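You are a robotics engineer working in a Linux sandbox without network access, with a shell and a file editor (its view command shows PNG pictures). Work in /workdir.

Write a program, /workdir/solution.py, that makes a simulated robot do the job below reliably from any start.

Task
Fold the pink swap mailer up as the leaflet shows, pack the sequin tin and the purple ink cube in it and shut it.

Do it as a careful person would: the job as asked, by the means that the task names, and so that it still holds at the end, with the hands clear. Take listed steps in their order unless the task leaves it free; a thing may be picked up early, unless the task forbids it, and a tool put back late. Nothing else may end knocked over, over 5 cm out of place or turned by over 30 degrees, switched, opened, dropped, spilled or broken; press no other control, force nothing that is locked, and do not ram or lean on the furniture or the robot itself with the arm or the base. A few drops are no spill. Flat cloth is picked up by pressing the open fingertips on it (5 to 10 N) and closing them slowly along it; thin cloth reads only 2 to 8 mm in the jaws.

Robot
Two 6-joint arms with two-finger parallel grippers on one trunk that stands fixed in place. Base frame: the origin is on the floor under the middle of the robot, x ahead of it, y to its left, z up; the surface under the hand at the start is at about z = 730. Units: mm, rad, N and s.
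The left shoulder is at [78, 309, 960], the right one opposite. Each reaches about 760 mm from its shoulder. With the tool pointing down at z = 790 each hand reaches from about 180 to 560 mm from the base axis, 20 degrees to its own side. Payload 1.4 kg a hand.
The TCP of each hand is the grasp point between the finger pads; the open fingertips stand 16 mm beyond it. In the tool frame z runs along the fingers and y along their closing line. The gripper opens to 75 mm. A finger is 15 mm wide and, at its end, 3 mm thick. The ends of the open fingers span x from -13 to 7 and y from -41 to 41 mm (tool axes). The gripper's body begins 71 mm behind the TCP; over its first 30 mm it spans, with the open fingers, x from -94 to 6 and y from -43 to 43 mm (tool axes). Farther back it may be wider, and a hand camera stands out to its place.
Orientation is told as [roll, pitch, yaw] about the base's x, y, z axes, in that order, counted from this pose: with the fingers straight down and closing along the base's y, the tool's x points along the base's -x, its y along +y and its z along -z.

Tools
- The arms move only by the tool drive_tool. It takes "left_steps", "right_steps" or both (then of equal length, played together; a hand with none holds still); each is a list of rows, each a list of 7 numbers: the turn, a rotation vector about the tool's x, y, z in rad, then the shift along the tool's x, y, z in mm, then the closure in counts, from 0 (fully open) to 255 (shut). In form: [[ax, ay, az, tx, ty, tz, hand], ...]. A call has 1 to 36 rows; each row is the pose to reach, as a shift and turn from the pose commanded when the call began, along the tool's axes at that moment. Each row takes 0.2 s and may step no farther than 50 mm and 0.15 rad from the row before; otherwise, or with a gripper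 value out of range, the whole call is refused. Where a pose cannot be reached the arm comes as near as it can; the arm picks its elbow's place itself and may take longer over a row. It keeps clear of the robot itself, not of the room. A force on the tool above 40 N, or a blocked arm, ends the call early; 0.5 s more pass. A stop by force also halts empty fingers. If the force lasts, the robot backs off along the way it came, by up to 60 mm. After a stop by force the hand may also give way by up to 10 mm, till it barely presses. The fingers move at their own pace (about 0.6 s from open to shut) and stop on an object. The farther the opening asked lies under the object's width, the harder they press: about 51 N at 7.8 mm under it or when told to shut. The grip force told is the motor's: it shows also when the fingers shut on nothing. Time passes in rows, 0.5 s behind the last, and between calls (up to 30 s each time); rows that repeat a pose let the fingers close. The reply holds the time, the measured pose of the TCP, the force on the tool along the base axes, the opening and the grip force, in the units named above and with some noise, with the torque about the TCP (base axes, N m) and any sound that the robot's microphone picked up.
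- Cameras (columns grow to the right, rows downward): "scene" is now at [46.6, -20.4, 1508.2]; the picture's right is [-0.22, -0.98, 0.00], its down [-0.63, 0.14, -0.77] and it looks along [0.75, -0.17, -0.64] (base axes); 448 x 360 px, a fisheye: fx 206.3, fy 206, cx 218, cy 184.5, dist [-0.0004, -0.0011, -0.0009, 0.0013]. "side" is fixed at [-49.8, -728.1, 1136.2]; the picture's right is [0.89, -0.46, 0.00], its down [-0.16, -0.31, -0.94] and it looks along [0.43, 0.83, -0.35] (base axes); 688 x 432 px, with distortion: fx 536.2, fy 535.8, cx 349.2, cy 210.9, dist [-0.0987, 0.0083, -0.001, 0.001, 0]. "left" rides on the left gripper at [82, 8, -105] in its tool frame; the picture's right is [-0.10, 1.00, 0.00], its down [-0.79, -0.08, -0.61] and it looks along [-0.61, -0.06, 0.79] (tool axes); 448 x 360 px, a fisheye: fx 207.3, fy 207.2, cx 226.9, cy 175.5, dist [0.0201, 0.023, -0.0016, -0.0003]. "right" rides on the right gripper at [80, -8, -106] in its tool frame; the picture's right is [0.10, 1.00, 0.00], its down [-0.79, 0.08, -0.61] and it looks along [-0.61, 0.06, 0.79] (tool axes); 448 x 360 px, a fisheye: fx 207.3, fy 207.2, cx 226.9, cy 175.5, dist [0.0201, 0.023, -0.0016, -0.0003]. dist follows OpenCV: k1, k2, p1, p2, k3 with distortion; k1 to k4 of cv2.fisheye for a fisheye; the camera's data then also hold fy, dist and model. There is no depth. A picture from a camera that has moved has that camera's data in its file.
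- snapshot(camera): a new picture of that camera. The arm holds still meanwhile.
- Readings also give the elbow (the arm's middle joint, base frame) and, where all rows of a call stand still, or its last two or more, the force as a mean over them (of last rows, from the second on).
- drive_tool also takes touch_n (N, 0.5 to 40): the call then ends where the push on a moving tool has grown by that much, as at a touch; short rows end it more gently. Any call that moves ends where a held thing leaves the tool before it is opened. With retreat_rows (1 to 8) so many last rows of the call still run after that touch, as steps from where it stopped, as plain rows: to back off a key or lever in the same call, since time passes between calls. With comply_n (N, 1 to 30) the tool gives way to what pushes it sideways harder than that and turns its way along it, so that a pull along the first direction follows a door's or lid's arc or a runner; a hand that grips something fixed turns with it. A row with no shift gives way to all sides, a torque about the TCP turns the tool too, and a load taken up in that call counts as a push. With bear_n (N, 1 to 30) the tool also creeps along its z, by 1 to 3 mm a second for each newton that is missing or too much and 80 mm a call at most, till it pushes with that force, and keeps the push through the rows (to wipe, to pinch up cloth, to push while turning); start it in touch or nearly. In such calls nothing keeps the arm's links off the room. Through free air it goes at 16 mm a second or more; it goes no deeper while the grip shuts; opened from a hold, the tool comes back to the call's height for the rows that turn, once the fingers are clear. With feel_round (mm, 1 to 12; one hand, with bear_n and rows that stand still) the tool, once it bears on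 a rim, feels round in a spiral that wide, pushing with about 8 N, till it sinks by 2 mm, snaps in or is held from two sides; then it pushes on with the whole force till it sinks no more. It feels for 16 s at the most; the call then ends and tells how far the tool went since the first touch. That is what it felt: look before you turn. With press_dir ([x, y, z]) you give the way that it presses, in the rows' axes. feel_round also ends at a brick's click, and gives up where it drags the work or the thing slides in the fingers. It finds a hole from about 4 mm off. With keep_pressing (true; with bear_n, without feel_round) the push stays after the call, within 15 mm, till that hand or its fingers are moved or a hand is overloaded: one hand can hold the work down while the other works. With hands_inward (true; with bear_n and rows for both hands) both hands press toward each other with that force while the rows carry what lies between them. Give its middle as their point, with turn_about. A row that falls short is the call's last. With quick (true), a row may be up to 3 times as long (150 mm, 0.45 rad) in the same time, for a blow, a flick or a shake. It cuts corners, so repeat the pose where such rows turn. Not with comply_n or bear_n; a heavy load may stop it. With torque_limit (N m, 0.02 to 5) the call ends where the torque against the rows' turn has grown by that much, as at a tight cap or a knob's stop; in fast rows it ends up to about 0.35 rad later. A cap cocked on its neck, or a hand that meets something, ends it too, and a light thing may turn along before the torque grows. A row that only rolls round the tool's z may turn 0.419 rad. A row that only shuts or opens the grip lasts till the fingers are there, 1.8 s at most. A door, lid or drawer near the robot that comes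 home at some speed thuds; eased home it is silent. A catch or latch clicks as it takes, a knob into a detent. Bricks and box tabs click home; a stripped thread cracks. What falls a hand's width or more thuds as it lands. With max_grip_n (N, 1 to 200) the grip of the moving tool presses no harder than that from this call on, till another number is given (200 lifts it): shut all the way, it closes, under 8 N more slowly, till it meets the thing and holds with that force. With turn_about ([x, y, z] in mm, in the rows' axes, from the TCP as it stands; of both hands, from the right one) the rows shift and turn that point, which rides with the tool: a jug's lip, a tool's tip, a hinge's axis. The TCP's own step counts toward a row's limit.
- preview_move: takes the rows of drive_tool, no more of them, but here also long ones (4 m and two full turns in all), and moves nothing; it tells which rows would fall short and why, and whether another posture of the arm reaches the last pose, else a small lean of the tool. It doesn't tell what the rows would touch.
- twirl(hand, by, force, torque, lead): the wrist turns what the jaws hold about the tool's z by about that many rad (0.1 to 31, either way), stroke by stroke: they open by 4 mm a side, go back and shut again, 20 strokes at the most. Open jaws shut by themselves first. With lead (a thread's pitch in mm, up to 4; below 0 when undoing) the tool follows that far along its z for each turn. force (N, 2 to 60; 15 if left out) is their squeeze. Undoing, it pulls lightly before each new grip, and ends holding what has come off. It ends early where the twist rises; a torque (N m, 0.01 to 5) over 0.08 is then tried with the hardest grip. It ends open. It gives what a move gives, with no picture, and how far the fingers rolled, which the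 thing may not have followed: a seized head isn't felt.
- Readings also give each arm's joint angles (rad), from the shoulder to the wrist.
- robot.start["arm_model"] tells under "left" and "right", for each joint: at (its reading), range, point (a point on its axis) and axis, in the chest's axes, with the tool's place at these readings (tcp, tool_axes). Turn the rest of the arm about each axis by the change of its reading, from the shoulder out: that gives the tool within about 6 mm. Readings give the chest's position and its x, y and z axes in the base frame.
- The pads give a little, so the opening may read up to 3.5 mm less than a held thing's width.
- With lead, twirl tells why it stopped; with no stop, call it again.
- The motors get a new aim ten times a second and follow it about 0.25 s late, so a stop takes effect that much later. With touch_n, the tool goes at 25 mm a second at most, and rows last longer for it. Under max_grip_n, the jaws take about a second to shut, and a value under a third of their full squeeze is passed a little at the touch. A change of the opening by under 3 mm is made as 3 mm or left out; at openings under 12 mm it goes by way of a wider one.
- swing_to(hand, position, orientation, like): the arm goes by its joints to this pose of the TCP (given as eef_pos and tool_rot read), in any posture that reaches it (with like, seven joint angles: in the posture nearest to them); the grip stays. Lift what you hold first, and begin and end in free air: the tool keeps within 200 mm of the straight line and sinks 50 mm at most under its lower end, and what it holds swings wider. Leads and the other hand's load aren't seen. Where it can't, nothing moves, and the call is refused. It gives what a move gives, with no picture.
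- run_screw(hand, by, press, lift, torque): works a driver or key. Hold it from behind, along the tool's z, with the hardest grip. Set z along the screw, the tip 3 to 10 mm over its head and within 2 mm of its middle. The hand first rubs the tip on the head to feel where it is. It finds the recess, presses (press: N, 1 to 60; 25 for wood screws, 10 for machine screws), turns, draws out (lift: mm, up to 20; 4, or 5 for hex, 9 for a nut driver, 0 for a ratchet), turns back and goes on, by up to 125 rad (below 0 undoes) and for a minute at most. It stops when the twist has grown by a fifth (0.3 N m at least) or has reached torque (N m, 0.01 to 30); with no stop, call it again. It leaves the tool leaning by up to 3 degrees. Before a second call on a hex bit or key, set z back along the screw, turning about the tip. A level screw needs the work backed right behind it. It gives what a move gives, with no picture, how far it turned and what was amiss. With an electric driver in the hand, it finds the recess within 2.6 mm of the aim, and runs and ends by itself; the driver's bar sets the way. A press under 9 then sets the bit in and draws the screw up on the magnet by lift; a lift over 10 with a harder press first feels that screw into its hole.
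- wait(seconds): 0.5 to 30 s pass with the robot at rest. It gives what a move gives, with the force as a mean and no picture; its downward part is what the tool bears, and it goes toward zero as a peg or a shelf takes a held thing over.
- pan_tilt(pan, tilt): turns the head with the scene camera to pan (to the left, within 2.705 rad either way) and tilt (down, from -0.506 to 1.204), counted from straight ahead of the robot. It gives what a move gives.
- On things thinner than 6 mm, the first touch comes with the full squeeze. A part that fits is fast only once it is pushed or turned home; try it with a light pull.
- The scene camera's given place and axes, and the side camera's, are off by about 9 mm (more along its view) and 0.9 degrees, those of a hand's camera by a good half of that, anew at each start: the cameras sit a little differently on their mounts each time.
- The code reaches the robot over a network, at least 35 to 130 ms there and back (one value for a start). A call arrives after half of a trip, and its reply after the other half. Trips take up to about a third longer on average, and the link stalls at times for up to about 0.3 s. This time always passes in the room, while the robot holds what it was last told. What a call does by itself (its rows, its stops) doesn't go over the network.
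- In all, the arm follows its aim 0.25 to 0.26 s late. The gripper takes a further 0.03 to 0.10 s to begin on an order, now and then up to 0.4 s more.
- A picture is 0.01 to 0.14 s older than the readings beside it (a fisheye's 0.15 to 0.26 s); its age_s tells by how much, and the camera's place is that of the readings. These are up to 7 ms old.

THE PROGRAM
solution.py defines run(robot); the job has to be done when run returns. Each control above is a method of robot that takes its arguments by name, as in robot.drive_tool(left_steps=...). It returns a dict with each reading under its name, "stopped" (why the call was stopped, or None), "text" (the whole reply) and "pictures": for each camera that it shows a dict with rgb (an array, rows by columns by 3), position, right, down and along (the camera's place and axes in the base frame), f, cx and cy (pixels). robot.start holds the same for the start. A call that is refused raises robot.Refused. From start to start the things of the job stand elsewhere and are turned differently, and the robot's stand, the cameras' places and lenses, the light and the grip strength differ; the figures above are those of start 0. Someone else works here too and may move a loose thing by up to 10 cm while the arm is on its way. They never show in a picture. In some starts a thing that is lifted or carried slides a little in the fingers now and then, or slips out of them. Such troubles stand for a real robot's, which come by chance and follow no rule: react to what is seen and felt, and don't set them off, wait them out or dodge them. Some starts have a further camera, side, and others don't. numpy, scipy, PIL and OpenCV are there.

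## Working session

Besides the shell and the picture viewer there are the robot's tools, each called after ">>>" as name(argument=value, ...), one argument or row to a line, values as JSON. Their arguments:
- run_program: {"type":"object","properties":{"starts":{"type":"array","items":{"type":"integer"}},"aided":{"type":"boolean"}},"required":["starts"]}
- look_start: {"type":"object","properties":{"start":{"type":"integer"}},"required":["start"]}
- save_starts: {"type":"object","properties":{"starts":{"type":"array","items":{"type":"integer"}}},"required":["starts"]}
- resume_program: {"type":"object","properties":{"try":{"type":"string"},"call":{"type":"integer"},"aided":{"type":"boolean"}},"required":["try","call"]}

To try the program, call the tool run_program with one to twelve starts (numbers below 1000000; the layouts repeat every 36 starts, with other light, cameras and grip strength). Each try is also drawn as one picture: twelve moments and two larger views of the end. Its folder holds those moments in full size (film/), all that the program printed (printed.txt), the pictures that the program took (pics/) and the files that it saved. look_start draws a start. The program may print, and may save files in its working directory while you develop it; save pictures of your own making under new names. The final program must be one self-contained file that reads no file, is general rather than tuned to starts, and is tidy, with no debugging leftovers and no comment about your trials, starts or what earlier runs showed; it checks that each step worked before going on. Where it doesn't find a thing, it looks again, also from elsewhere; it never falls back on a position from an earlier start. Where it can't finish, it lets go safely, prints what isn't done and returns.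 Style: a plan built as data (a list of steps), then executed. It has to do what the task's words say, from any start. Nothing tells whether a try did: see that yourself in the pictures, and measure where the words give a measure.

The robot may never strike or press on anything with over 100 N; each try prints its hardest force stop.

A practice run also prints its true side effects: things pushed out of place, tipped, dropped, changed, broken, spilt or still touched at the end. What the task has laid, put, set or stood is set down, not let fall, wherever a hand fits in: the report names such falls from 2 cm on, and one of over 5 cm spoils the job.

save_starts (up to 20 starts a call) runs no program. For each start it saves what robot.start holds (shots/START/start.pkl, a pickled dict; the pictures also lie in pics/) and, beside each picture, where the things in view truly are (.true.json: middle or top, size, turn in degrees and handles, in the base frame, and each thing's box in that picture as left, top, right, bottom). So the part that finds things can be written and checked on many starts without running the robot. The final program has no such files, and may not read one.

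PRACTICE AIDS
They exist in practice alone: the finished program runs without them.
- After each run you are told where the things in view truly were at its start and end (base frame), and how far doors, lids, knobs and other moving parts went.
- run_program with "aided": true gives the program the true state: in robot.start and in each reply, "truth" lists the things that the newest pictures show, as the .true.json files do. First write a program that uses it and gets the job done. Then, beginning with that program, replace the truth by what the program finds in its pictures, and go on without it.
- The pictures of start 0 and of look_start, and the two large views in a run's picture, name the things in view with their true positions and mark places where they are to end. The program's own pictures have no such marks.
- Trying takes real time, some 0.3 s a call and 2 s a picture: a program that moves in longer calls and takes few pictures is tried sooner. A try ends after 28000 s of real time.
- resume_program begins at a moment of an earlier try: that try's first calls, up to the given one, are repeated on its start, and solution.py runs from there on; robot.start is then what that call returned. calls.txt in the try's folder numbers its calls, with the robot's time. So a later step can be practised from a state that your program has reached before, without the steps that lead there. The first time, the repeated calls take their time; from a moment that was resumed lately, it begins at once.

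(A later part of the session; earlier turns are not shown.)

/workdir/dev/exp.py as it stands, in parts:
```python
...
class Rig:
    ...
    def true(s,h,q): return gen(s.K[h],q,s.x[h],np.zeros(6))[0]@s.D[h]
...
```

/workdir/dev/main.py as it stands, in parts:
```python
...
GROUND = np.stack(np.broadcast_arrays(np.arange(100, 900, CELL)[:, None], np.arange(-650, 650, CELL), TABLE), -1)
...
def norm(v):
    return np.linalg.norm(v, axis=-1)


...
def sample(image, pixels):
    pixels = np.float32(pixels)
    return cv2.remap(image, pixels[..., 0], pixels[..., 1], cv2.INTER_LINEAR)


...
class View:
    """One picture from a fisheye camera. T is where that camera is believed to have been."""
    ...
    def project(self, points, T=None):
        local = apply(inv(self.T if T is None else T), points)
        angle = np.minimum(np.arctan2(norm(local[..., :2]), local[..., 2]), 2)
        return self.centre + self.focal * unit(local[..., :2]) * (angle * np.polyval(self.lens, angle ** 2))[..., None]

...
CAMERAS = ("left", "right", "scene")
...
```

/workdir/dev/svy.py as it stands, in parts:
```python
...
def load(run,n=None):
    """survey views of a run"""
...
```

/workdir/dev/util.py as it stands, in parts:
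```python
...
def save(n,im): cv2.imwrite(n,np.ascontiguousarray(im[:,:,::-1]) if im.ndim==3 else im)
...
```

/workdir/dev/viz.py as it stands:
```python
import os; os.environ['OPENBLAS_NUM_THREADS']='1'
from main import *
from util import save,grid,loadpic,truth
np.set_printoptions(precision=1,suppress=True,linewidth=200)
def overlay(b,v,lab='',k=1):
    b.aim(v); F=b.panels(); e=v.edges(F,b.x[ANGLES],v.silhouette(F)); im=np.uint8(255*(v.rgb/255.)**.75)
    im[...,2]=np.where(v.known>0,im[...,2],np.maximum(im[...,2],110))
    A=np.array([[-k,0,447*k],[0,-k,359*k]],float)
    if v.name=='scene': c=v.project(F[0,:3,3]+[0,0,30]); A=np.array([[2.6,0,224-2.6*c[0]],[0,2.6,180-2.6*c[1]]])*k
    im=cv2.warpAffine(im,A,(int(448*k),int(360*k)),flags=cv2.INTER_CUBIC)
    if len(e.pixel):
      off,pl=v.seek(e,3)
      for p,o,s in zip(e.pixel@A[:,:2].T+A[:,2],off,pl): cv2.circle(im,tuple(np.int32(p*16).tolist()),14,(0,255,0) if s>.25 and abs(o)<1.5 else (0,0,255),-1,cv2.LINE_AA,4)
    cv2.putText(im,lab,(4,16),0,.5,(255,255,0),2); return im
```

```bash
cd /workdir && sed -n 1520,1811p solution.py
```

```text
    job.let_go(hand, 70)
    if arms.clicks > clicks:
        fixed = outer, top, inner, hand + "_front_ear", hand + "_back_ear", "front", "back"
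        job.belief.settled.update(dict.fromkeys(fixed, 89))
        job.look(HANDS)
    else:
        job.look(**{outer: (30, 90), top: (20, 90), inner: (20, 90)})


# ---------------------------------------------------------------- steps: the lid

def on_lid(lid, reach=99.5, tuck=0, beyond=0):
    """The point (y, z) that far along the lid and then that far along the tuck, for those crease angles."""
    return cs(np.cumsum([89, lid, tuck])) @ (48, reach, beyond) + (51, .75)


def fold_wing(job, hand):
    """Sweeps the wing far past square while the other hand holds the lid."""
    holder, arms, wing = other(hand), job.arms, hand + "_wing"
    job.release()
    job.look()

    def on_tuck(reach, gap=None, x=45):
        return pinch(job.stance(holder), x, on_lid(0, reach), 89, 35, gap)

    def behind(angle, off=4, push=1):
        along, ahead = (cs(angle + more) @ [X, -Y] for more in (0, 90))
        axes = leaning(np.interp(angle, (0, 90, 160), (165, 140, 120)), np.interp(angle, (0, 90, 160), (30, 35, 55)))
        return job.stance(hand)(np.r_[72.3, on_lid(0, 70)] + 31 * along - off * ahead, axes,
                                force=push * ahead * springiness(angle, 92) / 31, gap=0)

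    job.travel(holder, on_tuck(165, 50, 80))
    job.look([holder], shift=2)
    arms.move({holder: [on_tuck(160, 50, 80), on_tuck(85)]})
    job.clamp(holder)
    job.belief.expect(lid=2, tuck=0)
    start = job.belief[wing]
    job.travel(hand, behind(start, 22, 0))
    sweep = [behind(angle) for angle in np.linspace(start, 150, 6)]
    bracing = [arms.aim(holder, force=-.6 * way.force - 2 * Z) for way in sweep]
    arms.move({hand: sweep, holder: bracing}, speed=60, hold=25)
    arms.move({hand: [behind(angle, 7, 0) for angle in (120, 90, 60, 30)], holder: [arms.aim(holder, force=0 * Z)]})
    job.let_go(hand)
    job.let_go(holder, 90)
    job.look(**{wing: (60, 130)})


def fold_tuck(job):
    """Takes the tuck and turns it about its crease, while the lid gives way backward."""
    hold_front(job, "left")
    at, arms, lid, tuck = job.stance(), job.arms, job.belief["lid"], job.belief["tuck"]

    def held(lid, tuck, gap=0, beyond=20, x=35, push=0):
        push *= (springiness(tuck, 135) + springiness(-lid, 144) * (lid < -3) + 15 * cs(lid)[1]) / 99.5
        return pinch(at, x, on_lid(lid, 99.5, tuck, beyond), 89 + lid + tuck, 35, gap, push * cs(lid))

    job.travel("right", held(lid, tuck, 40, 62, 62))
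    arms.move({"right": [held(lid, tuck, 40)]})
    job.clamp("right")
    shapes = [shape for shape in ((0, 20), (-10, 50), (-20, 80), (-35, 110), (-55, 132)) if shape[1] > tuck]
    arms.move({"right": [held(*shape, push=1) for shape in shapes], "left": [arms.aim("left", force=-X - 3 * Z)]})
    arms.wait(12)
    arms.move({"right": [held(-30, 97), held(-10, 74)], "left": [arms.aim("left", force=-Z)]})
    job.let_go("right", 55)
    job.look(lid=(-35, 5), tuck=(50, 105))


def make_room(job):
    """Stands the mailer a little farther out, where the hands have room in front of it."""
    job.station = np.array([max(job.station[0], 445), 0, -96])
    if (abs(wrap(job.belief.x[PLACE] - job.station)) > (12, 30, 7)).any():
        hold_front(job, "left")
        there = on_table(*job.station) @ inv(job.belief.box) @ job.arms.frames("left")[-1]
        job.arms.move({"left": [job.arms.aim("left", T=there)]}, speed=50)
        job.belief.x[PLACE] = job.station
    job.release()
    job.look()


def pack(job, thing, x):
    """Carries the thing low to the mailer's side, lifts it over the wall there and stands it inside at x."""
    def inside(x, y, height):
        return holding(apply(job.belief.box, (x, y, 0)), Grasp(None, job.belief.x[2] + 90, PACKING_LEAN), height)

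    def fetches():
        place = find(job, thing)
        for grasp in grasps(job, thing, place, [PACKING_LEAN]):
            ways = passage(job, thing, grasp.hand, holding(place, grasp, 27), inside(150 * SIDE[grasp.hand], -20, 27))
            if ways:
                yield grasp, ways

    job.release()
    fetch = next(fetches(), None)
    if fetch is None:
        move_to_clear(job, thing, 40 - norm(abs(GROUND[..., :2]) - (job.station[0] + 40, 230)))
    grasp, ways = fetch or first(fetches(), f"the {thing.name} cannot be taken")
    take(job, thing, grasp)
    job.arms.move({grasp.hand: ways})
    job.look([grasp.hand, "scene"])
    set_down(job, [inside(130 * SIDE[grasp.hand], -28, 74), inside(x, -24, 74), inside(x, -12, 45), inside(x, -4, 14)])
    job.arms.move({grasp.hand: [inside(x, -12, 45), inside(x, -45, 90)]})


def behind_lid(job, lid, force=(0, 0), off=0):
    """The open right hand with one finger at the back wall, rolled so that the other has the lid at that angle."""
    roll = np.interp(lid, (-32, 0, 15, 42, 65, 93), (116, 92, 77, 60, 40, 10))
    return job.stance()((20, 53 + off, 35), leaning(180, 52, -roll), np.array([6.5, -37.5, 16]), (0, *force), 75)


def bend_lid(job):
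    """Gives the lid a forward set while the front wall is held: pushed from upright, it would tip the mailer over."""
    hold_front(job, "left", shallow=True)
    arms, behind = job.arms, partial(behind_lid, job)
    job.travel("right", behind(job.belief["lid"] - 15, off=22))
    pushes = [behind(lid, push * cs(181 + lid), 4) for lid, push in ((0, .8), (15, 2), (38, 3))]
    arms.move({"right": pushes, "left": [arms.aim("left", force=-way.force - 2 * Z) for way in pushes]}, speed=30)
    arms.wait(15)
    arms.move({"right": [behind(10, off=4), behind(-15, off=22)], "left": [arms.aim("left", force=-Z)]}, speed=40)
    job.release()
    job.look(lid=(-15, 20))


def close_wings(job):
    """Nudges both wings inward at once: one that leans out would land on the side wall."""
    def beside(hand, x, push=0):
        point = on_lid(job.belief["lid"], 66, 90, 27)
        return job.stance(hand)((x, *point), leaning(150, 50, -70), force=-push * X, gap=0)

    for hand in HANDS:
        job.travel(hand, beside(hand, 100))
    job.arms.move({hand: [beside(hand, 66 - 2 * job.attempt, .5)] for hand in HANDS}, speed=40, hold=8)
    job.arms.move({hand: [beside(hand, 115)] for hand in HANDS}, speed=60)
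    job.look(HANDS, shift=3, left_wing=(80, 115), right_wing=(80, 115))


def in_front(job, x, point, force=(0, 0)):
    """The shut left hand in front of the mailer, turned so that the tuck passes over it."""
    return job.stance()((x, *point), leaning(38, 52, -70), force=(0, *force), gap=0)


def lower_lid(job):
    """The right hand brings the lid half down while the left hand keeps the mailer from sliding."""
    arms, start, behind, ahead = job.arms, job.belief["lid"], partial(behind_lid, job), partial(in_front, job)
    job.travel("left", ahead(-24, (-68, 38)))
    job.travel("right", behind(start - 15, off=22))
    pushes = [(lid, min(.6 + lid / 30, 1.4) * cs(181 + lid)) for lid in np.linspace(np.clip(start, 0, 40), 62, 5)]
    arms.move({"left": [ahead(-24, (-56, 38), (-push[0], 0)) for _, push in pushes],
               "right": [behind(lid, push, 2) for lid, push in pushes]}, speed=30)
    if norm(arms.lag("right")) > 15:
        arms.move({"right": [behind(0, off=8), behind(-25, off=22)]}, speed=30)
        raise Trouble("the lid does not come down")
    arms.wait(10)
    arms.move({"right": [behind(55, (-.3, -.6), 2)], "left": [ahead(0, (-85, 40))]}, speed=12)
    arms.move({"left": [ahead(-22, point) for point in ((-100, 70), (-95, 115))]})
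    job.look(HANDS, shift=10, lid=(25, 65))
    if job.belief["lid"] > 46:
        arms.move({"right": [behind(36)]}, speed=30)
        job.look(HANDS, lid=(25, 65))
    if not 30 < job.belief["lid"] < 62 or norm(behind(55).T[:3, 3] - arms.aim("right").T[:3, 3]) > 45:
        raise Trouble("the lid does not stay half shut")


def tuck_in(job):
    """The left hand bends the tuck back behind the front wall while the right hand presses the lid down."""
    arms, lid, tuck, behind = job.arms, job.belief["lid"], job.belief["tuck"], partial(behind_lid, job)

    def on_tuck(lid, tuck, push=0, off=4):
        ahead = cs(181 + lid + tuck)
        return in_front(job, 0, on_lid(lid + 2, 99.5, tuck, 31) - off * ahead, push * ahead)

    arms.move({"left": [on_tuck(lid, tuck, off=20)], "right": [behind(lid - 3)]}, speed=60)
    arms.move({"left": [on_tuck(lid + 2, tuck), on_tuck(lid + 6, 95, 1.3), on_tuck(lid + 6, 115, 1.8)],
               "right": [behind(lid + 2 * push, (-push, -.3)) for push in (0, .5, 1)]}, speed=30)
    arms.settle("left", 1)
    arms.move({"left": [on_tuck(58, 115, 1.8), on_tuck(63, 115, 1.8)],
               "right": [behind(60, (-1.6, -1.4)), behind(75, (-1.6, -2))]}, speed=25)
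    arms.settle("right", 1)
    arms.move({"left": [drawn_back(on_tuck(63, 115), by) for by in (20, 50)],
               "right": [behind(80, (-.3, -2))]}, speed=40)
    arms.move({"right": [behind(92, (0, -3))]}, speed=25)
    arms.wait(20)
    arms.move({"right": [behind(88), behind(60, off=10)]}, speed=40)
    job.let_go("right", 70)


def shut(job):
    if job.attempt and job.belief["lid"] < 20:
        bend_lid(job)
    if job.inland[cell(apply(job.belief.box, -25 * Y))] < 20:
        raise Trouble("the mailer is too near the table's edge")
    if job.belief["lid"] < 20:
        close_wings(job)
    lower_lid(job)
    tuck_in(job)
    job.retire()
    job.belief.expect(tuck=85)
    job.look(lid=(0, 92))


# ---------------------------------------------------------------- the plan

Step = namedtuple("Step", "name action arguments check tries", defaults=((), None, 3))


def bent(crease, least):
    return lambda job: job.belief[crease] >= least


def locked(side):
    return lambda job: job.belief.settled.get(side + "_inner", 0) > 0


def turned(job):
    return abs(wrap(job.belief.x[2] + 90)) < 35


def packed(thing):
    def shown(view, belief):
        tint = view.logs @ thing.tint
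        tint = view.known * (tint - cv2.mean(tint, view.silhouette(belief.panels()) * (view.known > 0))[0])
        patches = cv2.erode(sample(tint, view.project(GROUND + thing.height * Z)), np.ones((4, 4)))
        return patches[(abs(apply(inv(belief.box), GROUND)[..., :2]) < (62, 36)).all(2)].max() > .14

    def check(job):
        job.retire()
        return any(shown(view, job.belief) for view in job.look())
    return check


PLAN = [
    Step("find the mailer", find_mailer),
    Step("calibrate the left arm", calibrate, ("left", (.2, .4, .6, .8, 1))),
    Step("calibrate the right arm", calibrate, ("right", (.2, .4, .6, .8, 1))),
    Step("choose a place to work", choose_bench),
    Step("stand the ink cube aside", put_aside, (CUBE,)),
    Step("stand the sequin tin aside", put_aside, (TIN,)),
    Step("lay the blank out", lay_out),
    Step("calibrate the left arm at the bench", calibrate, ("left", (1, 1, 1, 1))),
    Step("calibrate the right arm at the bench", calibrate, ("right", (1, 1, 1, 1))),
    Step("crease the front wall", crease_front, (), bent("front", 11), 5),
    Step("crease the back wall", crease_back, (), bent("back", 22)),
    Step("raise the back wall", raise_back, (), bent("back", 91)),
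    Step("raise the front wall and turn it to the robot", turn_mailer, (), turned),
    Step("fold the right back ear in", fold_ear, ("right", "back"), bent("right_back_ear", 65)),
    Step("fold the right front ear in", fold_ear, ("right", "front"), bent("right_front_ear", 65)),
    Step("fold the left back ear in", fold_ear, ("left", "back"), bent("left_back_ear", 65)),
    Step("fold the left front ear in", fold_ear, ("left", "front"), bent("left_front_ear", 65)),
    Step("roll the left side wall over and lock it", roll_side, ("left",), locked("left")),
    Step("roll the right side wall over and lock it", roll_side, ("right",), locked("right")),
    Step("fold the right wing", fold_wing, ("right",), bent("right_wing", 86)),
    Step("fold the left wing", fold_wing, ("left",), bent("left_wing", 86)),
    Step("fold the tuck flap", fold_tuck, (), bent("tuck", 62)),
    Step("make room in front of the mailer", make_room),
    Step("pack the sequin tin", pack, (TIN, 25), packed(TIN), 4),
    Step("pack the ink cube", pack, (CUBE, -28), packed(CUBE), 4),
    Step("bend the lid forward", bend_lid, (), bent("lid", -3)),
    Step("shut the lid", shut, (), bent("lid", 82)),
]


def carry_out(job, step):
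    """Tries a step till its check holds. Returns what is amiss, or None."""
    amiss, upset = None, False
    for job.attempt in range(step.tries):
        try:
            if upset:
                job.free_hands()
                if job.found:
                    job.look(shift=15, sweep=45)
            if not (upset and step.check and step.check(job)):
                step.action(job, *step.arguments)
            if step.check is None or step.check(job):
                return None
            amiss, upset = "it did not come out as it should", False
        except (Trouble, job.robot.Refused) as trouble:
            amiss, upset = str(trouble), True
        print(f"{step.name}: {amiss}")
    return amiss


def run(robot):
    job = Job(robot)
    for index, step in enumerate(PLAN):
        if carry_out(job, step):
            print("Not done:", "; ".join(left.name for left in PLAN[index:]))
            break
    else:
        print("The mailer is folded, packed and shut.")
    try:
        job.free_hands()
    except (Trouble, robot.Refused) as trouble:
        print(f"The hands are not clear: {trouble}")
```

```bash
cd /workdir && python3 - <<'E'
from PIL import Image
import numpy as np, glob, json, os
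def st(p):
    a=np.array(Image.open(p).convert('RGB')).astype(float)
    r,c=np.indices(a.shape[:2]); m=np.hypot(c-220,r-180)<215
    g=((a[...,0]>248)&(a[...,1]>232))[m].mean()
    return "%3.0f/%4.1f%%"%(a[m].mean(),100*g)
for d in sorted(glob.glob('runs/094_*')):
    ps=sorted(glob.glob(d+'/pics/*_scene.png'))
    pl=sorted(glob.glob(d+'/pics/*_left.png'));pr=sorted(glob.glob(d+'/pics/*_right.png'))
    print(d[-4:],len(ps),'scene',*[st(p) for p in (ps[0],ps[1],ps[len(ps)//2],ps[-1])],'| L',*[st(p) for p in (pl[0],pl[3],pl[-1])],'| R',*[st(p) for p in (pr[0],pr[3],pr[-1])])
for d in sorted(glob.glob('shots/20??')):
    print(d[-4:],*[st(d+'/pics/000_%s.png'%c) for c in ('scene','left','right')])
E
```

```text
1008 29 scene 114/ 0.8% 115/ 0.7% 113/ 0.6% 114/ 0.8% | L 141/ 6.3% 131/ 3.7% 146/ 6.6% | R 129/ 3.4% 119/ 2.3% 103/ 3.3%
1045 6 scene 131/10.5% 140/14.2% 139/13.6% 139/13.6% | L 100/ 0.0% 122/ 0.0% 123/ 0.0% | R 107/ 0.0% 108/ 3.1% 109/ 3.0%
1082 29 scene 116/ 2.4% 112/ 1.3% 106/ 0.6% 107/ 0.7% | L 117/ 0.1% 102/ 0.0% 110/ 0.1% | R 118/ 1.7% 120/ 1.2%  91/ 0.2%
1119 32 scene 105/ 3.0% 114/ 3.2% 112/ 3.2% 114/ 3.3% | L 123/ 4.8% 124/ 1.5% 134/ 6.5% | R 112/ 2.2% 128/ 2.1%  91/ 0.2%
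1156 28 scene 115/ 3.5% 112/ 3.2% 109/ 3.0% 111/ 3.1% | L 112/ 0.0% 101/ 0.2% 120/ 5.6% | R  90/ 1.0% 132/ 2.1% 100/ 1.6%
1193 28 scene  96/ 0.0% 102/ 0.0%  98/ 0.0% 100/ 0.0% | L 123/ 4.1% 122/ 1.6% 136/11.9% | R  82/ 1.3% 105/ 0.0%  88/ 0.2%
1230 28 scene 102/ 0.0% 105/ 0.0% 104/ 0.0% 106/ 0.0% | L 140/13.3% 121/ 1.3% 140/12.7% | R 120/ 6.1% 110/ 0.8%  95/ 3.5%
1267 28 scene 102/ 2.4% 109/ 2.1% 109/ 2.2% 110/ 2.3% | L  99/ 0.0%  91/ 0.0%  95/ 0.0% | R  91/ 1.5% 125/ 1.0% 103/ 2.1%
1304 37 scene 116/ 3.0% 114/ 2.1% 112/ 2.1% 113/ 2.2% | L 121/ 0.0% 108/ 0.0% 114/ 0.0% | R  95/ 3.9% 131/ 5.4%  95/ 4.0%
1341 28 scene 127/ 5.2% 132/ 6.2% 132/ 6.4% 134/ 7.5% | L 154/13.7% 121/ 0.2% 159/15.2% | R 107/ 1.4% 150/ 7.3% 114/ 3.1%
1378 31 scene  94/ 3.8% 100/ 4.9%  99/ 5.2% 101/ 5.3% | L 107/ 5.2% 111/ 1.5% 114/ 5.7% | R  85/ 6.1% 115/ 0.8%  78/ 3.2%
1415 28 scene 109/ 0.1% 106/ 0.1% 101/ 0.0% 103/ 0.1% | L 134/ 1.7%  89/ 0.0% 114/ 0.3% | R  99/ 0.1% 110/ 0.3%  87/ 0.2%
2000 122/ 2.2% 126/ 0.1% 114/ 1.3%
2001 116/ 0.1% 122/ 0.1% 160/14.9%
2002 101/ 2.0% 127/ 2.4%  94/ 0.1%
2003 118/ 0.0%  95/ 0.0%  95/ 2.7%
2004  95/ 0.1% 117/ 1.3%  95/ 0.0%
2005 123/ 5.0% 119/ 0.7%  95/ 0.0%
2006 114/ 2.0% 124/ 0.2% 101/ 0.0%
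2007 113/ 5.7% 113/ 5.1% 103/ 1.7%
2008 115/ 3.0% 147/13.0% 110/ 0.6%
2009  88/ 0.0% 114/ 2.8%  78/ 0.3%
2010 152/15.8% 135/ 2.0% 137/ 7.5%
2011  91/ 0.5% 112/ 1.0% 116/ 1.6%
2012 104/ 0.1% 102/ 0.0%  90/ 1.0%
2013 111/ 3.5% 114/ 0.0%  87/ 0.0%
2014 118/ 2.9% 112/ 0.0%  97/ 1.7%
2015 131/ 4.0% 120/ 0.0%  88/ 0.0%
2016 107/ 0.2% 107/ 2.9% 114/ 2.5%
2017 111/ 3.7% 115/ 0.1% 114/ 1.0%
2018 138/ 6.4% 129/ 4.8% 123/ 0.0%
2019  93/ 0.1% 114/ 3.8% 104/ 1.2%
```

View /workdir/runs/094_start1304/film.png

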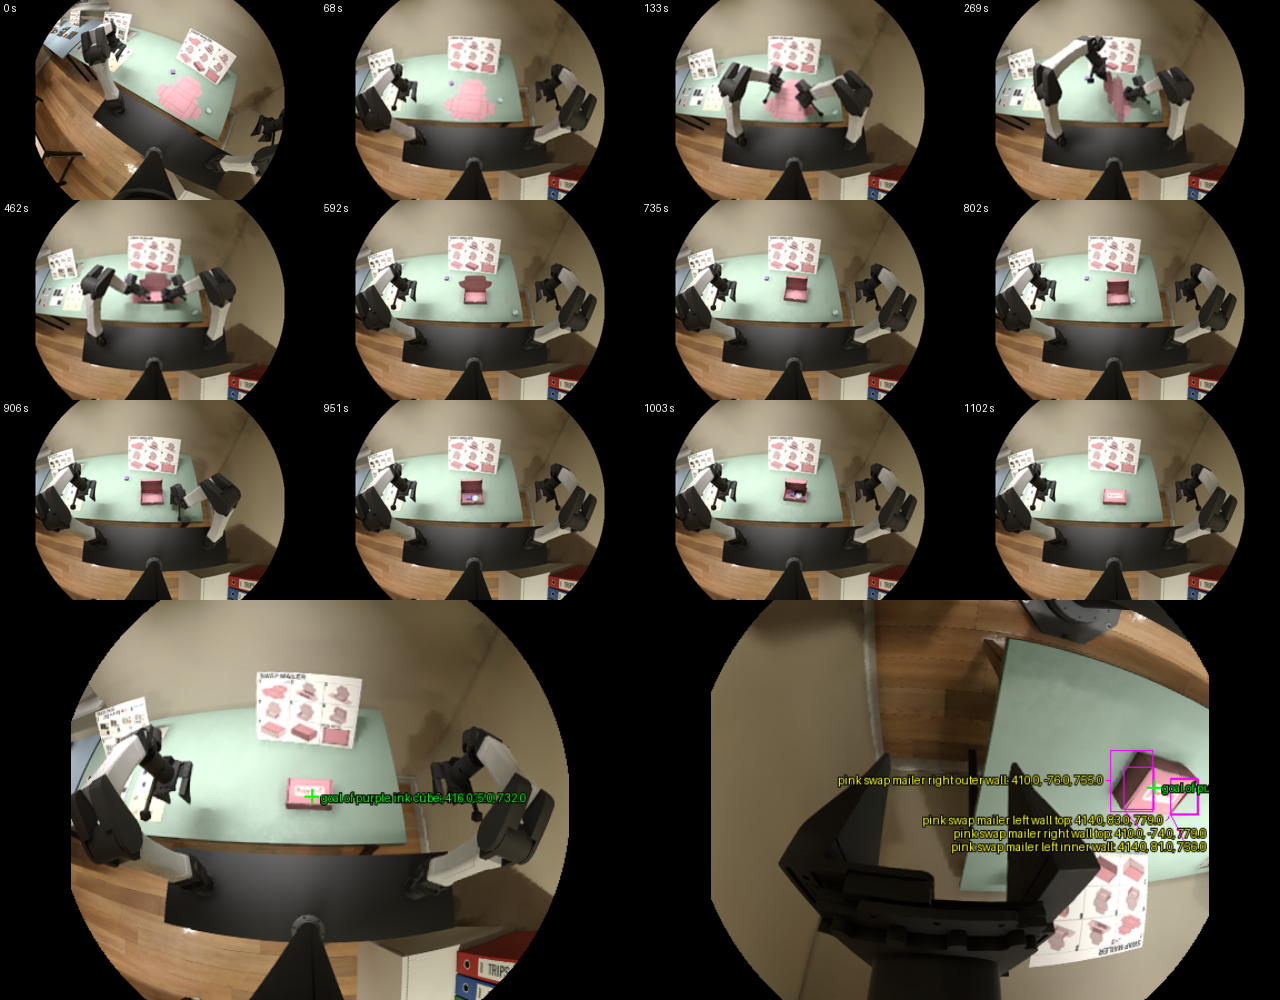

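>>> save_starts(
  starts=[2020,2021,2022,2023,2024,2025,2026,2027,2028,2029,2030,2031,2032,2033,2034,2035,2036,2037,2038,2039],
)

```text
shots/2020: start.pkl, pics/000_scene.true.json, pics/000_right.true.json, pics/000_left.true.json, pics/000_side.true.json
shots/2021: start.pkl, pics/000_scene.true.json, pics/000_right.true.json, pics/000_left.true.json, pics/000_side.true.json
shots/2022: start.pkl, pics/000_scene.true.json, pics/000_right.true.json, pics/000_left.true.json, pics/000_side.true.json
shots/2023: start.pkl, pics/000_scene.true.json, pics/000_right.true.json, pics/000_left.true.json, pics/000_side.true.json
shots/2024: start.pkl, pics/000_scene.true.json, pics/000_right.true.json, pics/000_left.true.json, pics/000_side.true.json
shots/2025: start.pkl, pics/000_scene.true.json, pics/000_right.true.json, pics/000_left.true.json, pics/000_side.true.json
shots/2026: start.pkl, pics/000_scene.true.json, pics/000_right.true.json, pics/000_left.true.json, pics/000_side.true.json
shots/2027: start.pkl, pics/000_scene.true.json, pics/000_right.true.json, pics/000_left.true.json, pics/000_side.true.json
shots/2028: start.pkl, pics/000_scene.true.json, pics/000_right.true.json, pics/000_left.true.json, pics/000_side.true.json
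shots/2029: start.pkl, pics/000_scene.true.json, pics/000_right.true.json, pics/000_left.true.json, pics/000_side.true.json
shots/2030: start.pkl, pics/000_scene.true.json, pics/000_right.true.json, pics/000_left.true.json, pics/000_side.true.json
shots/2031: start.pkl, pics/000_scene.true.json, pics/000_right.true.json, pics/000_left.true.json, pics/000_side.true.json
shots/2032: start.pkl, pics/000_scene.true.json, pics/000_right.true.json, pics/000_left.true.json, pics/000_side.true.json
shots/2033: start.pkl, pics/000_scene.true.json, pics/000_right.true.json, pics/000_left.true.json, pics/000_side.true.json
shots/2034: start.pkl, pics/000_scene.true.json, pics/000_right.true.json, pics/000_left.true.json, pics/000_side.true.json
shots/2035: start.pkl, pics/000_scene.true.json, pics/000_right.true.json, pics/000_left.true.json, pics/000_side.true.json
shots/2036: start.pkl, pics/000_scene.true.json, pics/000_right.true.json, pics/000_left.true.json, pics/000_side.true.json
shots/2037: start.pkl, pics/000_scene.true.json, pics/000_right.true.json, pics/000_left.true.json, pics/000_side.true.json
shots/2038: start.pkl, pics/000_scene.true.json, pics/000_right.true.json, pics/000_left.true.json, pics/000_side.true.json
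shots/2039: start.pkl, pics/000_scene.true.json, pics/000_right.true.json, pics/000_left.true.json, pics/000_side.true.json
```

>>> save_starts(
  starts=[2040,2041,2042,2043,2044,2045,2046,2047,2048,2049,2050,2051,2052,2053,2054,2055,2056,2057,2058,2059],
)

```text
shots/2040: start.pkl, pics/000_scene.true.json, pics/000_right.true.json, pics/000_left.true.json, pics/000_side.true.json
shots/2041: start.pkl, pics/000_scene.true.json, pics/000_right.true.json, pics/000_left.true.json, pics/000_side.true.json
shots/2042: start.pkl, pics/000_scene.true.json, pics/000_right.true.json, pics/000_left.true.json, pics/000_side.true.json
shots/2043: start.pkl, pics/000_scene.true.json, pics/000_right.true.json, pics/000_left.true.json, pics/000_side.true.json
shots/2044: start.pkl, pics/000_scene.true.json, pics/000_right.true.json, pics/000_left.true.json, pics/000_side.true.json
shots/2045: start.pkl, pics/000_scene.true.json, pics/000_right.true.json, pics/000_left.true.json, pics/000_side.true.json
shots/2046: start.pkl, pics/000_scene.true.json, pics/000_right.true.json, pics/000_left.true.json, pics/000_side.true.json
shots/2047: start.pkl, pics/000_scene.true.json, pics/000_right.true.json, pics/000_left.true.json, pics/000_side.true.json
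shots/2048: start.pkl, pics/000_scene.true.json, pics/000_right.true.json, pics/000_left.true.json, pics/000_side.true.json
shots/2049: start.pkl, pics/000_scene.true.json, pics/000_right.true.json, pics/000_left.true.json, pics/000_side.true.json
shots/2050: start.pkl, pics/000_scene.true.json, pics/000_right.true.json, pics/000_left.true.json, pics/000_side.true.json
shots/2051: start.pkl, pics/000_scene.true.json, pics/000_right.true.json, pics/000_left.true.json, pics/000_side.true.json
shots/2052: start.pkl, pics/000_scene.true.json, pics/000_right.true.json, pics/000_left.true.json, pics/000_side.true.json
shots/2053: start.pkl, pics/000_scene.true.json, pics/000_right.true.json, pics/000_left.true.json, pics/000_side.true.json
shots/2054: start.pkl, pics/000_scene.true.json, pics/000_right.true.json, pics/000_left.true.json, pics/000_side.true.json
shots/2055: start.pkl, pics/000_scene.true.json, pics/000_right.true.json, pics/000_left.true.json, pics/000_side.true.json
shots/2056: start.pkl, pics/000_scene.true.json, pics/000_right.true.json, pics/000_left.true.json, pics/000_side.true.json
shots/2057: start.pkl, pics/000_scene.true.json, pics/000_right.true.json, pics/000_left.true.json, pics/000_side.true.json
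shots/2058: start.pkl, pics/000_scene.true.json, pics/000_right.true.json, pics/000_left.true.json, pics/000_side.true.json
shots/2059: start.pkl, pics/000_scene.true.json, pics/000_right.true.json, pics/000_left.true.json, pics/000_side.true.json
```

>>> save_starts(
  starts=[2060,2061,2062,2063,2064,2065,2066,2067,2068,2069,2070,2071,2072,2073,2074,2075,2076,2077,2078,2079],
)

```text
shots/2060: start.pkl, pics/000_scene.true.json, pics/000_right.true.json, pics/000_left.true.json, pics/000_side.true.json
shots/2061: start.pkl, pics/000_scene.true.json, pics/000_right.true.json, pics/000_left.true.json, pics/000_side.true.json
shots/2062: start.pkl, pics/000_scene.true.json, pics/000_right.true.json, pics/000_left.true.json, pics/000_side.true.json
shots/2063: start.pkl, pics/000_scene.true.json, pics/000_right.true.json, pics/000_left.true.json, pics/000_side.true.json
shots/2064: start.pkl, pics/000_scene.true.json, pics/000_right.true.json, pics/000_left.true.json, pics/000_side.true.json
shots/2065: start.pkl, pics/000_scene.true.json, pics/000_right.true.json, pics/000_left.true.json, pics/000_side.true.json
shots/2066: start.pkl, pics/000_scene.true.json, pics/000_right.true.json, pics/000_left.true.json, pics/000_side.true.json
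shots/2067: start.pkl, pics/000_scene.true.json, pics/000_right.true.json, pics/000_left.true.json, pics/000_side.true.json
shots/2068: start.pkl, pics/000_scene.true.json, pics/000_right.true.json, pics/000_left.true.json, pics/000_side.true.json
shots/2069: start.pkl, pics/000_scene.true.json, pics/000_right.true.json, pics/000_left.true.json, pics/000_side.true.json
shots/2070: start.pkl, pics/000_scene.true.json, pics/000_right.true.json, pics/000_left.true.json, pics/000_side.true.json
shots/2071: start.pkl, pics/000_scene.true.json, pics/000_right.true.json, pics/000_left.true.json, pics/000_side.true.json
shots/2072: start.pkl, pics/000_scene.true.json, pics/000_right.true.json, pics/000_left.true.json, pics/000_side.true.json
shots/2073: start.pkl, pics/000_scene.true.json, pics/000_right.true.json, pics/000_left.true.json, pics/000_side.true.json
shots/2074: start.pkl, pics/000_scene.true.json, pics/000_right.true.json, pics/000_left.true.json, pics/000_side.true.json
shots/2075: start.pkl, pics/000_scene.true.json, pics/000_right.true.json, pics/000_left.true.json, pics/000_side.true.json
shots/2076: start.pkl, pics/000_scene.true.json, pics/000_right.true.json, pics/000_left.true.json, pics/000_side.true.json
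shots/2077: start.pkl, pics/000_scene.true.json, pics/000_right.true.json, pics/000_left.true.json, pics/000_side.true.json
shots/2078: start.pkl, pics/000_scene.true.json, pics/000_right.true.json, pics/000_left.true.json, pics/000_side.true.json
shots/2079: start.pkl, pics/000_scene.true.json, pics/000_right.true.json, pics/000_left.true.json, pics/000_side.true.json
```

>>> save_starts(
  starts=[2080,2081,2082,2083,2084,2085,2086,2087,2088,2089,2090,2091,2092,2093,2094,2095,2096,2097,2098,2099],
)

```text
shots/2080: start.pkl, pics/000_scene.true.json, pics/000_right.true.json, pics/000_left.true.json, pics/000_side.true.json
shots/2081: start.pkl, pics/000_scene.true.json, pics/000_right.true.json, pics/000_left.true.json, pics/000_side.true.json
shots/2082: start.pkl, pics/000_scene.true.json, pics/000_right.true.json, pics/000_left.true.json, pics/000_side.true.json
shots/2083: start.pkl, pics/000_scene.true.json, pics/000_right.true.json, pics/000_left.true.json, pics/000_side.true.json
shots/2084: start.pkl, pics/000_scene.true.json, pics/000_right.true.json, pics/000_left.true.json, pics/000_side.true.json
shots/2085: start.pkl, pics/000_scene.true.json, pics/000_right.true.json, pics/000_left.true.json, pics/000_side.true.json
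shots/2086: start.pkl, pics/000_scene.true.json, pics/000_right.true.json, pics/000_left.true.json, pics/000_side.true.json
shots/2087: start.pkl, pics/000_scene.true.json, pics/000_right.true.json, pics/000_left.true.json, pics/000_side.true.json
shots/2088: start.pkl, pics/000_scene.true.json, pics/000_right.true.json, pics/000_left.true.json, pics/000_side.true.json
shots/2089: start.pkl, pics/000_scene.true.json, pics/000_right.true.json, pics/000_left.true.json, pics/000_side.true.json
shots/2090: start.pkl, pics/000_scene.true.json, pics/000_right.true.json, pics/000_left.true.json, pics/000_side.true.json
shots/2091: start.pkl, pics/000_scene.true.json, pics/000_right.true.json, pics/000_left.true.json, pics/000_side.true.json
shots/2092: start.pkl, pics/000_scene.true.json, pics/000_right.true.json, pics/000_left.true.json, pics/000_side.true.json
shots/2093: start.pkl, pics/000_scene.true.json, pics/000_right.true.json, pics/000_left.true.json, pics/000_side.true.json
shots/2094: start.pkl, pics/000_scene.true.json, pics/000_right.true.json, pics/000_left.true.json, pics/000_side.true.json
shots/2095: start.pkl, pics/000_scene.true.json, pics/000_right.true.json, pics/000_left.true.json, pics/000_side.true.json
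shots/2096: start.pkl, pics/000_scene.true.json, pics/000_right.true.json, pics/000_left.true.json, pics/000_side.true.json
shots/2097: start.pkl, pics/000_scene.true.json, pics/000_right.true.json, pics/000_left.true.json, pics/000_side.true.json
shots/2098: start.pkl, pics/000_scene.true.json, pics/000_right.true.json, pics/000_left.true.json, pics/000_side.true.json
shots/2099: start.pkl, pics/000_scene.true.json, pics/000_right.true.json, pics/000_left.true.json, pics/000_side.true.json
```

```bash
cd /workdir && cat dev/harness.py | head -150; cat dev/wrap.py; cat dev/ed.py; python3 -c "
import json;d=json.load(open('shots/2010/pics/000_scene.true.json'));print(str(d)[:700])"
```

```text
"""dev wrapper: logs truth beside each look, keeps overlays and checkpoints"""
import sys,pickle,time,traceback,os
from viz import *
import main
SH={'front wall':'front','back wall':'back','lid':'lid','tuck flap':'tuck'}
for s in HANDS: SH.update({s+' '+k:(s+' '+v).replace(' ','_') for k,v in {'front ear':'front ear','back ear':'back ear','lid wing':'wing','outer wall':'outer','wall top':'top','inner wall':'inner'}.items()})
ab=lambda k:''.join(w[0] for w in k.split('_')).upper()
class Spy:
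    def __init__(s,robot,n=0): s.r=robot; s.n=n; s.start=robot.start; s.Refused=robot.Refused; s.T={}; s.pics=0; s.t=0
    def __getattr__(s,k):
        def f(**a):
            r=getattr(s.r,k)(**a); s.n+=1; s.pics+=k=='snapshot'; s.t=r.get('t',s.t)
            if k=='snapshot': s.T.update({t['name']:t for t in r.get('truth',[])})
            if r.get('heard'): log('HEARD',r['heard'])
            if r.get('stopped'): log('STOP',r['stopped'])
            return r
        return f
import copyreg
def thing(n): return TIN if 'tin' in n else CUBE
copyreg.pickle(Thing,lambda t:(thing,(t.name,)))
LOG=None; spy=None
def log(*a): LOG.write(f'{spy.n} '+' '.join(map(str,a))+'\n'); LOG.flush()
def where(d=2):
    f=sys._getframe(d); return f'{f.f_code.co_name}:{f.f_lineno}'
look0=Job.look; move0=Arms.move; count=0
def look(job,*a,**k):
    global count
    spy.T={}; V=[]; view0=job.view; job.view=lambda c:(V.append(view0(c)),V[-1])[1]; err=None; b=job.belief; S=[]
    pre=pickle.dumps(b); up=b.update; b.update=lambda *a:(r:=up(*a),S.append(round(float(r[0]),2)))[0]
    try: r=look0(job,*a,**k)
    except Trouble as e: err=e
    del job.view,b.update
    m=spy.T.get('pink swap mailer'); tr={SH[n[17:]]:t['now'] for n,t in spy.T.items() if n[17:] in SH and 'now' in t}
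    d=b.x[PLACE]-[*m['centre'][:2],m['yaw']] if m else np.zeros(3); d[2]=wrap(d[2])
    ang=' '.join(f"{ab(c)}={b[c]:.0f}"+(f"/{tr[c]:.0f}" if c in tr else '')+('!' if c in tr and abs(tr[c]-b[c])>6 else '') for c in CREASES if c not in b.settled or abs(tr.get(c,b[c])-b[c])>6)
    log('look',where(),''.join(v.name[0] for v in V),S,b.x[PLACE].round(),'d',d,f"tilt{m['tilt']}" if m and m['tilt'] else '',ang,'FAIL' if err else '')
    os.makedirs('ov',exist_ok=True); save(f'ov/{spy.n:04d}.jpg',np.hstack([overlay(b,v,f'{spy.n} {where()}') for v in V]))
    pickle.dump((pre,[(v.name,v.q,v.data,np.packbits(v.known>0)) for v in V],a,k,bool(job.holders),m,tr),open(f'ov/{spy.n:04d}.pkl','wb'))
    if err: raise err
    return r
def move(arms,paths,*a,**k):
    w=where()
    try: move0(arms,paths,*a,**k)
    except Trouble as e: log('move',w,'TROUBLE',e); raise
    R=arms.belief.box[:3,:3].T
    log('move',w,*[f"{h[0]} lag {R@arms.lag(h)} F {R@arms.reply[h+'_force']} g {arms.opening(h)}" for h in paths])
    if w.split(':')[0] in TELL: tell(None)
TELL=[]
sight0=Thing.sightings
def sight(t,v,cells):
    R=list(sight0(t,v,cells)); tr=spy.T.get({TIN:'sequin tin',CUBE:'purple ink cube'}[t])
    log('see',where(),t.name,v.name[0],*[f'{s:.2f}{p.round()}' for s,p in R[:2]],'true',tr and (tr['centre'],tr['tilt']))
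    if tr: os.makedirs('ov',exist_ok=True); pickle.dump([(f'{spy.n}{v.name[0]}',t,(v.name,v.data,v.T,np.packbits(v.known>0)),np.array(tr['centre'][:2]),cells)],open(f'ov/item{spy.n}{v.name[0]}.pkl','wb'))
    return iter(R)
swing0=Arms.swing; JOB=[None]
def swing(arms,hand,legs):
    j=JOB[0]; P=j.belief.panels(); C=[j.clearance(hand,q,g,P) for a,b,g in legs for q in np.linspace(a,b,2+int(abs(np.subtract(a,b))@SWAY/12))]
    for i,c in enumerate(np.array(C).T):
        if min(c)<5: log("TIGHT",where(3),hand[0],(["table","back"]+["thing"]*len(j.things)+["card"]*j.found+["ped","arms","arms2"])[i],"start %.0f min %.0f end %.0f"%(c[0],min(c),c[-1]))
    swing0(arms,hand,legs)
init0=View.__init__
def init(v,name,data,q=None): init0(v,name,data,q); v.data=data
def run(robot,resume=None,until=None,extra=None,first=None):
    global LOG,spy
    View.__init__=init; Arms.swing=swing; Thing.sightings=sight; Job.look=look; Arms.move=move; LOG=open('log.txt','w'); spy=Spy(robot); job=Job(spy); k0=0; t0=time.time()
    main.print=lambda *a:(log('PRINT',*a),print(spy.n,*a))
    if resume:
        job,k0,spy.n=pickle.load(open(f'/workdir/runs/{resume[0]}/ck_{resume[1]}.pkl','rb')); job.robot=job.arms.robot=spy
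        job.things={thing(t.name):p for t,p in job.things.items()}
        for k,v in vars(Job(spy)).items(): vars(job).setdefault(k,v)
    JOB[0]=job
    for k,step in enumerate(PLAN):
        if k<(k0 if first is None else first): continue
        log('STEP',k,step.name)
        bad=main.carry_out(job,step)
        if bad: print('FAILED',k,step.name); break
        job.robot=job.arms.robot=None; pickle.dump((job,k+1,spy.n),open(f'ck_{spy.n}.pkl','wb')); job.robot=job.arms.robot=spy
        if k==until: break
    if extra: extra(job)
    log('END',f'sim {spy.t:.0f} real {time.time()-t0:.0f} cpu {time.process_time():.0f} pics {spy.pics}')
def tell(job,lab='',cam='scene'):
    spy.T={}; spy.snapshot(camera=cam); m=spy.T.get('pink swap mailer')
    log('TRUE',lab,m and (m['centre'],m['yaw'],m['tilt']),' '.join(f"{ab(SH[n[17:]])}={t['now']:.0f}" for n,t in spy.T.items() if n[17:] in SH and 'now' in t and (abs(t['now']-89.5)>2 or SH[n[17:]] in('lid','tuck'))))
def ck(job,k=99):
    job.robot=job.arms.robot=None; pickle.dump((job,k,spy.n),open(f'ck_{spy.n}.pkl','wb')); job.robot=job.arms.robot=spy; log('CK')
def auto(robot,runs,**k):
    """resume from whichever checkpoint of those runs matches robot.start"""
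    import glob
    best=None
    for f in glob.glob(f'/workdir/runs/{runs}*/ck_*.pkl'):
        r=pickle.load(open(f,'rb'))[0].arms.reply
        d=abs(r['t']-robot.start['t'])+sum(np.linalg.norm(np.subtract(r[h+'_eef_pos'],robot.start[h+'_eef_pos'])) for h in HANDS)
        if best is None or d<best[0]: best=(d,f)
    p=best[1].split('/'); print('resume',p[-2],p[-1],round(best[0],2))
    run(robot,resume=(p[-2],int(p[-1][3:-4])),**k)
import sys; sys.path.insert(0,'/workdir/dev')
import harness
def run(robot): harness.run(robot)
def sub(p,a,b):
    import glob
    p=glob.glob(f'/workdir/src/{p}*')[0] if p[0].isdigit() else p
    s=open(p).read(); assert s.count(a)==1,(p,a,s.count(a)); open(p,'w').write(s.replace(a,b))
def cut(p,a,b,new):
    "replace from a up to (not including) b"
    import glob
    p=glob.glob(f'/workdir/src/{p}*')[0] if p[0].isdigit() else p
    s=open(p).read(); i=s.index(a); j=s.index(b,i+1) if b else len(s); open(p,'w').write(s[:i]+new+s[j:])
{'time_s': 0.0, 'things': [{'name': 'pink swap mailer', 'centre': [407.0, 107.0, 731.0], 'size': [161.0, 102.0, 2.0], 'yaw': 179.0, 'tilt': 0, 'foot_top_z': [730.0, 732.0], 'box': [231, 142, 269, 183]}, {'name': 'sequin tin', 'centre': [422.0, -187.0, 739.0], 'size': [48.0, 48.0, 18.0], 'yaw': -19.0, 'tilt': 0, 'foot_top_z': [730.0, 748.0]}, {'name': 'pink swap mailer inside', 'top': [407.0, 103.0, 732.0], 'size': [122.0, 76.0], 'yaw': 179.0}, {'name': 'purple ink cube', 'centre': [591.0, 332.0, 739.0], 'size': [33.0, 33.0, 19.0], 'yaw': -96.0, 'tilt': 0, 'foot_top_z': [730.0, 749.0], 'box': [217, 107, 226, 115]}, {'name': 'pink swap mailer right lid wing', 'centre': [315.0, -42.0, 731.0], '
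```

```bash
cd /workdir && cat > dev/expo.py <<'E'
import sys; sys.path.insert(0,'/workdir/dev')
from main import *
import pickle,glob
from PIL import Image, ImageDraw
R=[]
for d in sorted(glob.glob('shots/*'),key=lambda d:int(d[6:])):
    s=pickle.load(open(d+'/start.pkl','rb')); row=[int(d[6:])]
    for c in CAMERAS:
        v=View(c,s['pictures'][c]); g=GROUND[(abs(GROUND[...,0]-450)<130)&(abs(GROUND[...,1])<300)]
        p=v.project(g); ok=norm(p-v.centre)<205; ok&=(p[:,1]>2)&(p[:,1]<357)
        a=sample(np.float32(v.rgb),p[ok][None])[0] if ok.sum()>50 else np.zeros((0,3))
        a=a[a.max(1)>80] if len(a) else a
        row+= [np.median(a[:,1]),((a[:,0]>248)&(a[:,1]>232)).mean()] if len(a)>300 else [np.nan,np.nan]
    R.append(row)
R=np.array(R); np.save('/tmp/expo.npy',R)
for i,c in enumerate(CAMERAS):
    o=np.argsort(-np.nan_to_num(R[:,2+2*i]+R[:,1+2*i]/1e4))
    print(c,'bright',*["%d:%.0f/%.0f%%"%(R[k,0],R[k,1+2*i],100*R[k,2+2*i]) for k in o[:10]])
    o=np.argsort(np.nan_to_num(R[:,1+2*i],nan=999))
    print(c,'dark',*["%d:%.0f"%(R[k,0],R[k,1+2*i]) for k in o[:6]])
E
python3 dev/expo.py
```

```text
left bright 2053:214/7% 24:223/1% 2030:209/0% 2040:219/0% 2042:211/0% 13:205/0% 2052:206/0% 2063:202/0% 10:202/0% 30:199/0%
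left dark 2037:121 2073:121 18:127 2072:127 20:130 2050:131
right bright 2001:227/33% 10:218/29% 2010:225/26% 2062:211/25% 2078:245/16% 2023:207/14% 3:206/12% 2040:227/11% 2063:226/8% 2099:225/8%
right dark 2080:126 2005:128 7:134 1:143 8:145 25:147
scene bright 2010:252/61% 2063:252/58% 2042:250/43% 2092:242/39% 2039:232/37% 2044:221/28% 2052:223/15% 2088:225/12% 0:221/6% 2018:184/5%
scene dark 2050:120 12:126 25:127 2019:136 34:139 2073:140
```

```bash
cd /workdir && python3 - <<'E'
from PIL import Image, ImageDraw
L=[(2010,'scene'),(2063,'scene'),(2042,'scene'),(2092,'scene'),(2039,'scene'),(2044,'scene'),(2001,'right'),(2010,'right'),(2010,'left'),(2078,'right'),(2063,'right'),(2053,'left')]
W=Image.new('RGB',(4*336,3*270))
for i,(s,c) in enumerate(L):
    im=Image.open(f'shots/{s}/pics/000_{c}.png').convert('RGB').resize((336,270)); ImageDraw.Draw(im).text((2,2),f'{s} {c}',fill='yellow'); W.paste(im,(i%4*336,i//4*270))
W.save('/tmp/b.png')
E
```

```text
(no output)
```

View /tmp/b.png

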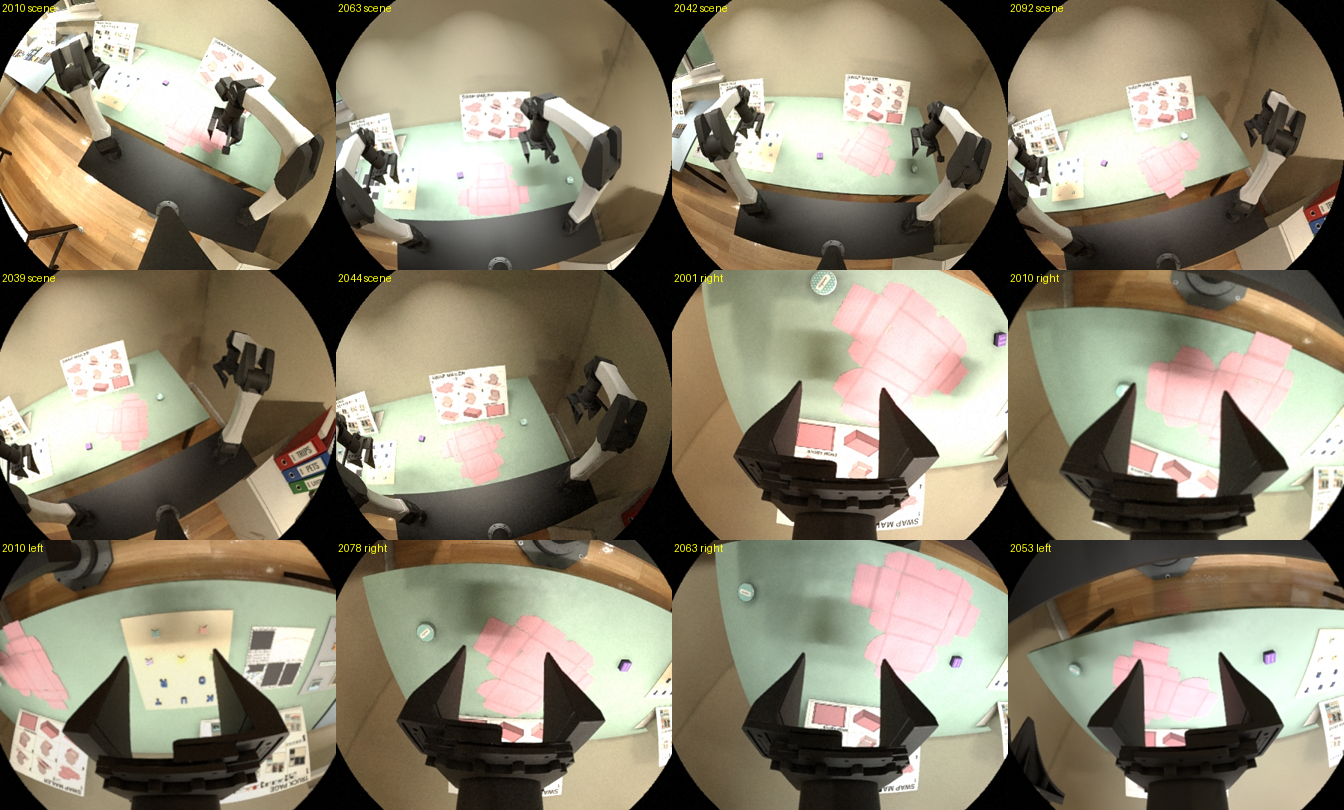

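```bash
cd /workdir && cp -r src dev/src_094
grep -h "^[0-9]* look" runs/093*/log.txt runs/089*/log.txt | awk '{ if ($5 ~ /,$/) print $3,$4,$5,$6,$7 }' | sort | head -30; grep -h "^[0-9]* look survey" runs/093*/log.txt | cut -c1-90 | head -6; sed -n 385,450p runs/094_start1304/calls.txt | awk '{printf "%s:%s ",$1,substr($4,1,4)}'; echo; grep -n "held\|stopp" runs/094_start1304/calls.txt | head; nproc
```

```text
fold_wing:1535 ls [0.72, 0.88, 0.93]
fold_wing:1552 ls [0.68, 0.83, 0.86]
fold_wing:1552 ls [0.73, 0.89, 0.88]
fold_wing:1552 ls [0.74, 0.85, 0.88]
fold_wing:1552 ls [0.74, 0.88, 0.87]
lower_lid:1657 lrs [0.42, 0.79, 0.86]
lower_lid:1674 lrs [0.68, 0.76, 0.76]
shut:1696 lrs [0.16, 0.94, 0.94]
5 look survey:922 s [1.0] [448. -57. -74.] d [3.6 9.  0.4]   
44 look survey:922 lrs [0.99] [437. -65. -74.] d [-7.   1.2  0. ]   
5 look survey:922 s [1.0] [352.   6. -96.] d [-1.3 -4.3  0.4]   
44 look survey:922 lrs [1.0] [346.   5. -96.] d [-6.8 -5.1  0. ]   
5 look survey:922 s [1.0] [ 404. -225.   50.] d [-8.6 -0.4  0.2]   
44 look survey:922 lrs [1.0] [ 407. -223.   50.] d [-5.8  2.3  0.4]   
385:driv 386:driv 387:driv 388:wait 389:snap 390:snap 391:snap 392:driv 393:driv 394:driv 395:driv 396:driv 397:driv 398:wait 399:snap 400:snap 401:snap 402:driv 403:wait 404:snap 405:driv 406:driv 407:driv 408:driv 409:driv 410:driv 411:driv 412:driv 413:driv 414:driv 415:wait 416:snap 417:snap 418:snap 419:snap 420:snap 421:snap 422:snap 423:snap 424:snap 425:driv 426:wait 427:snap 428:driv 429:driv 430:driv 431:driv 432:wait 433:snap 434:snap 435:driv 436:driv 437:driv 438:driv 439:driv 440:driv 441:driv 442:driv 443:wait 444:snap 445:snap 446:snap 447:snap 448:snap 449:snap 450:snap 
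2
```

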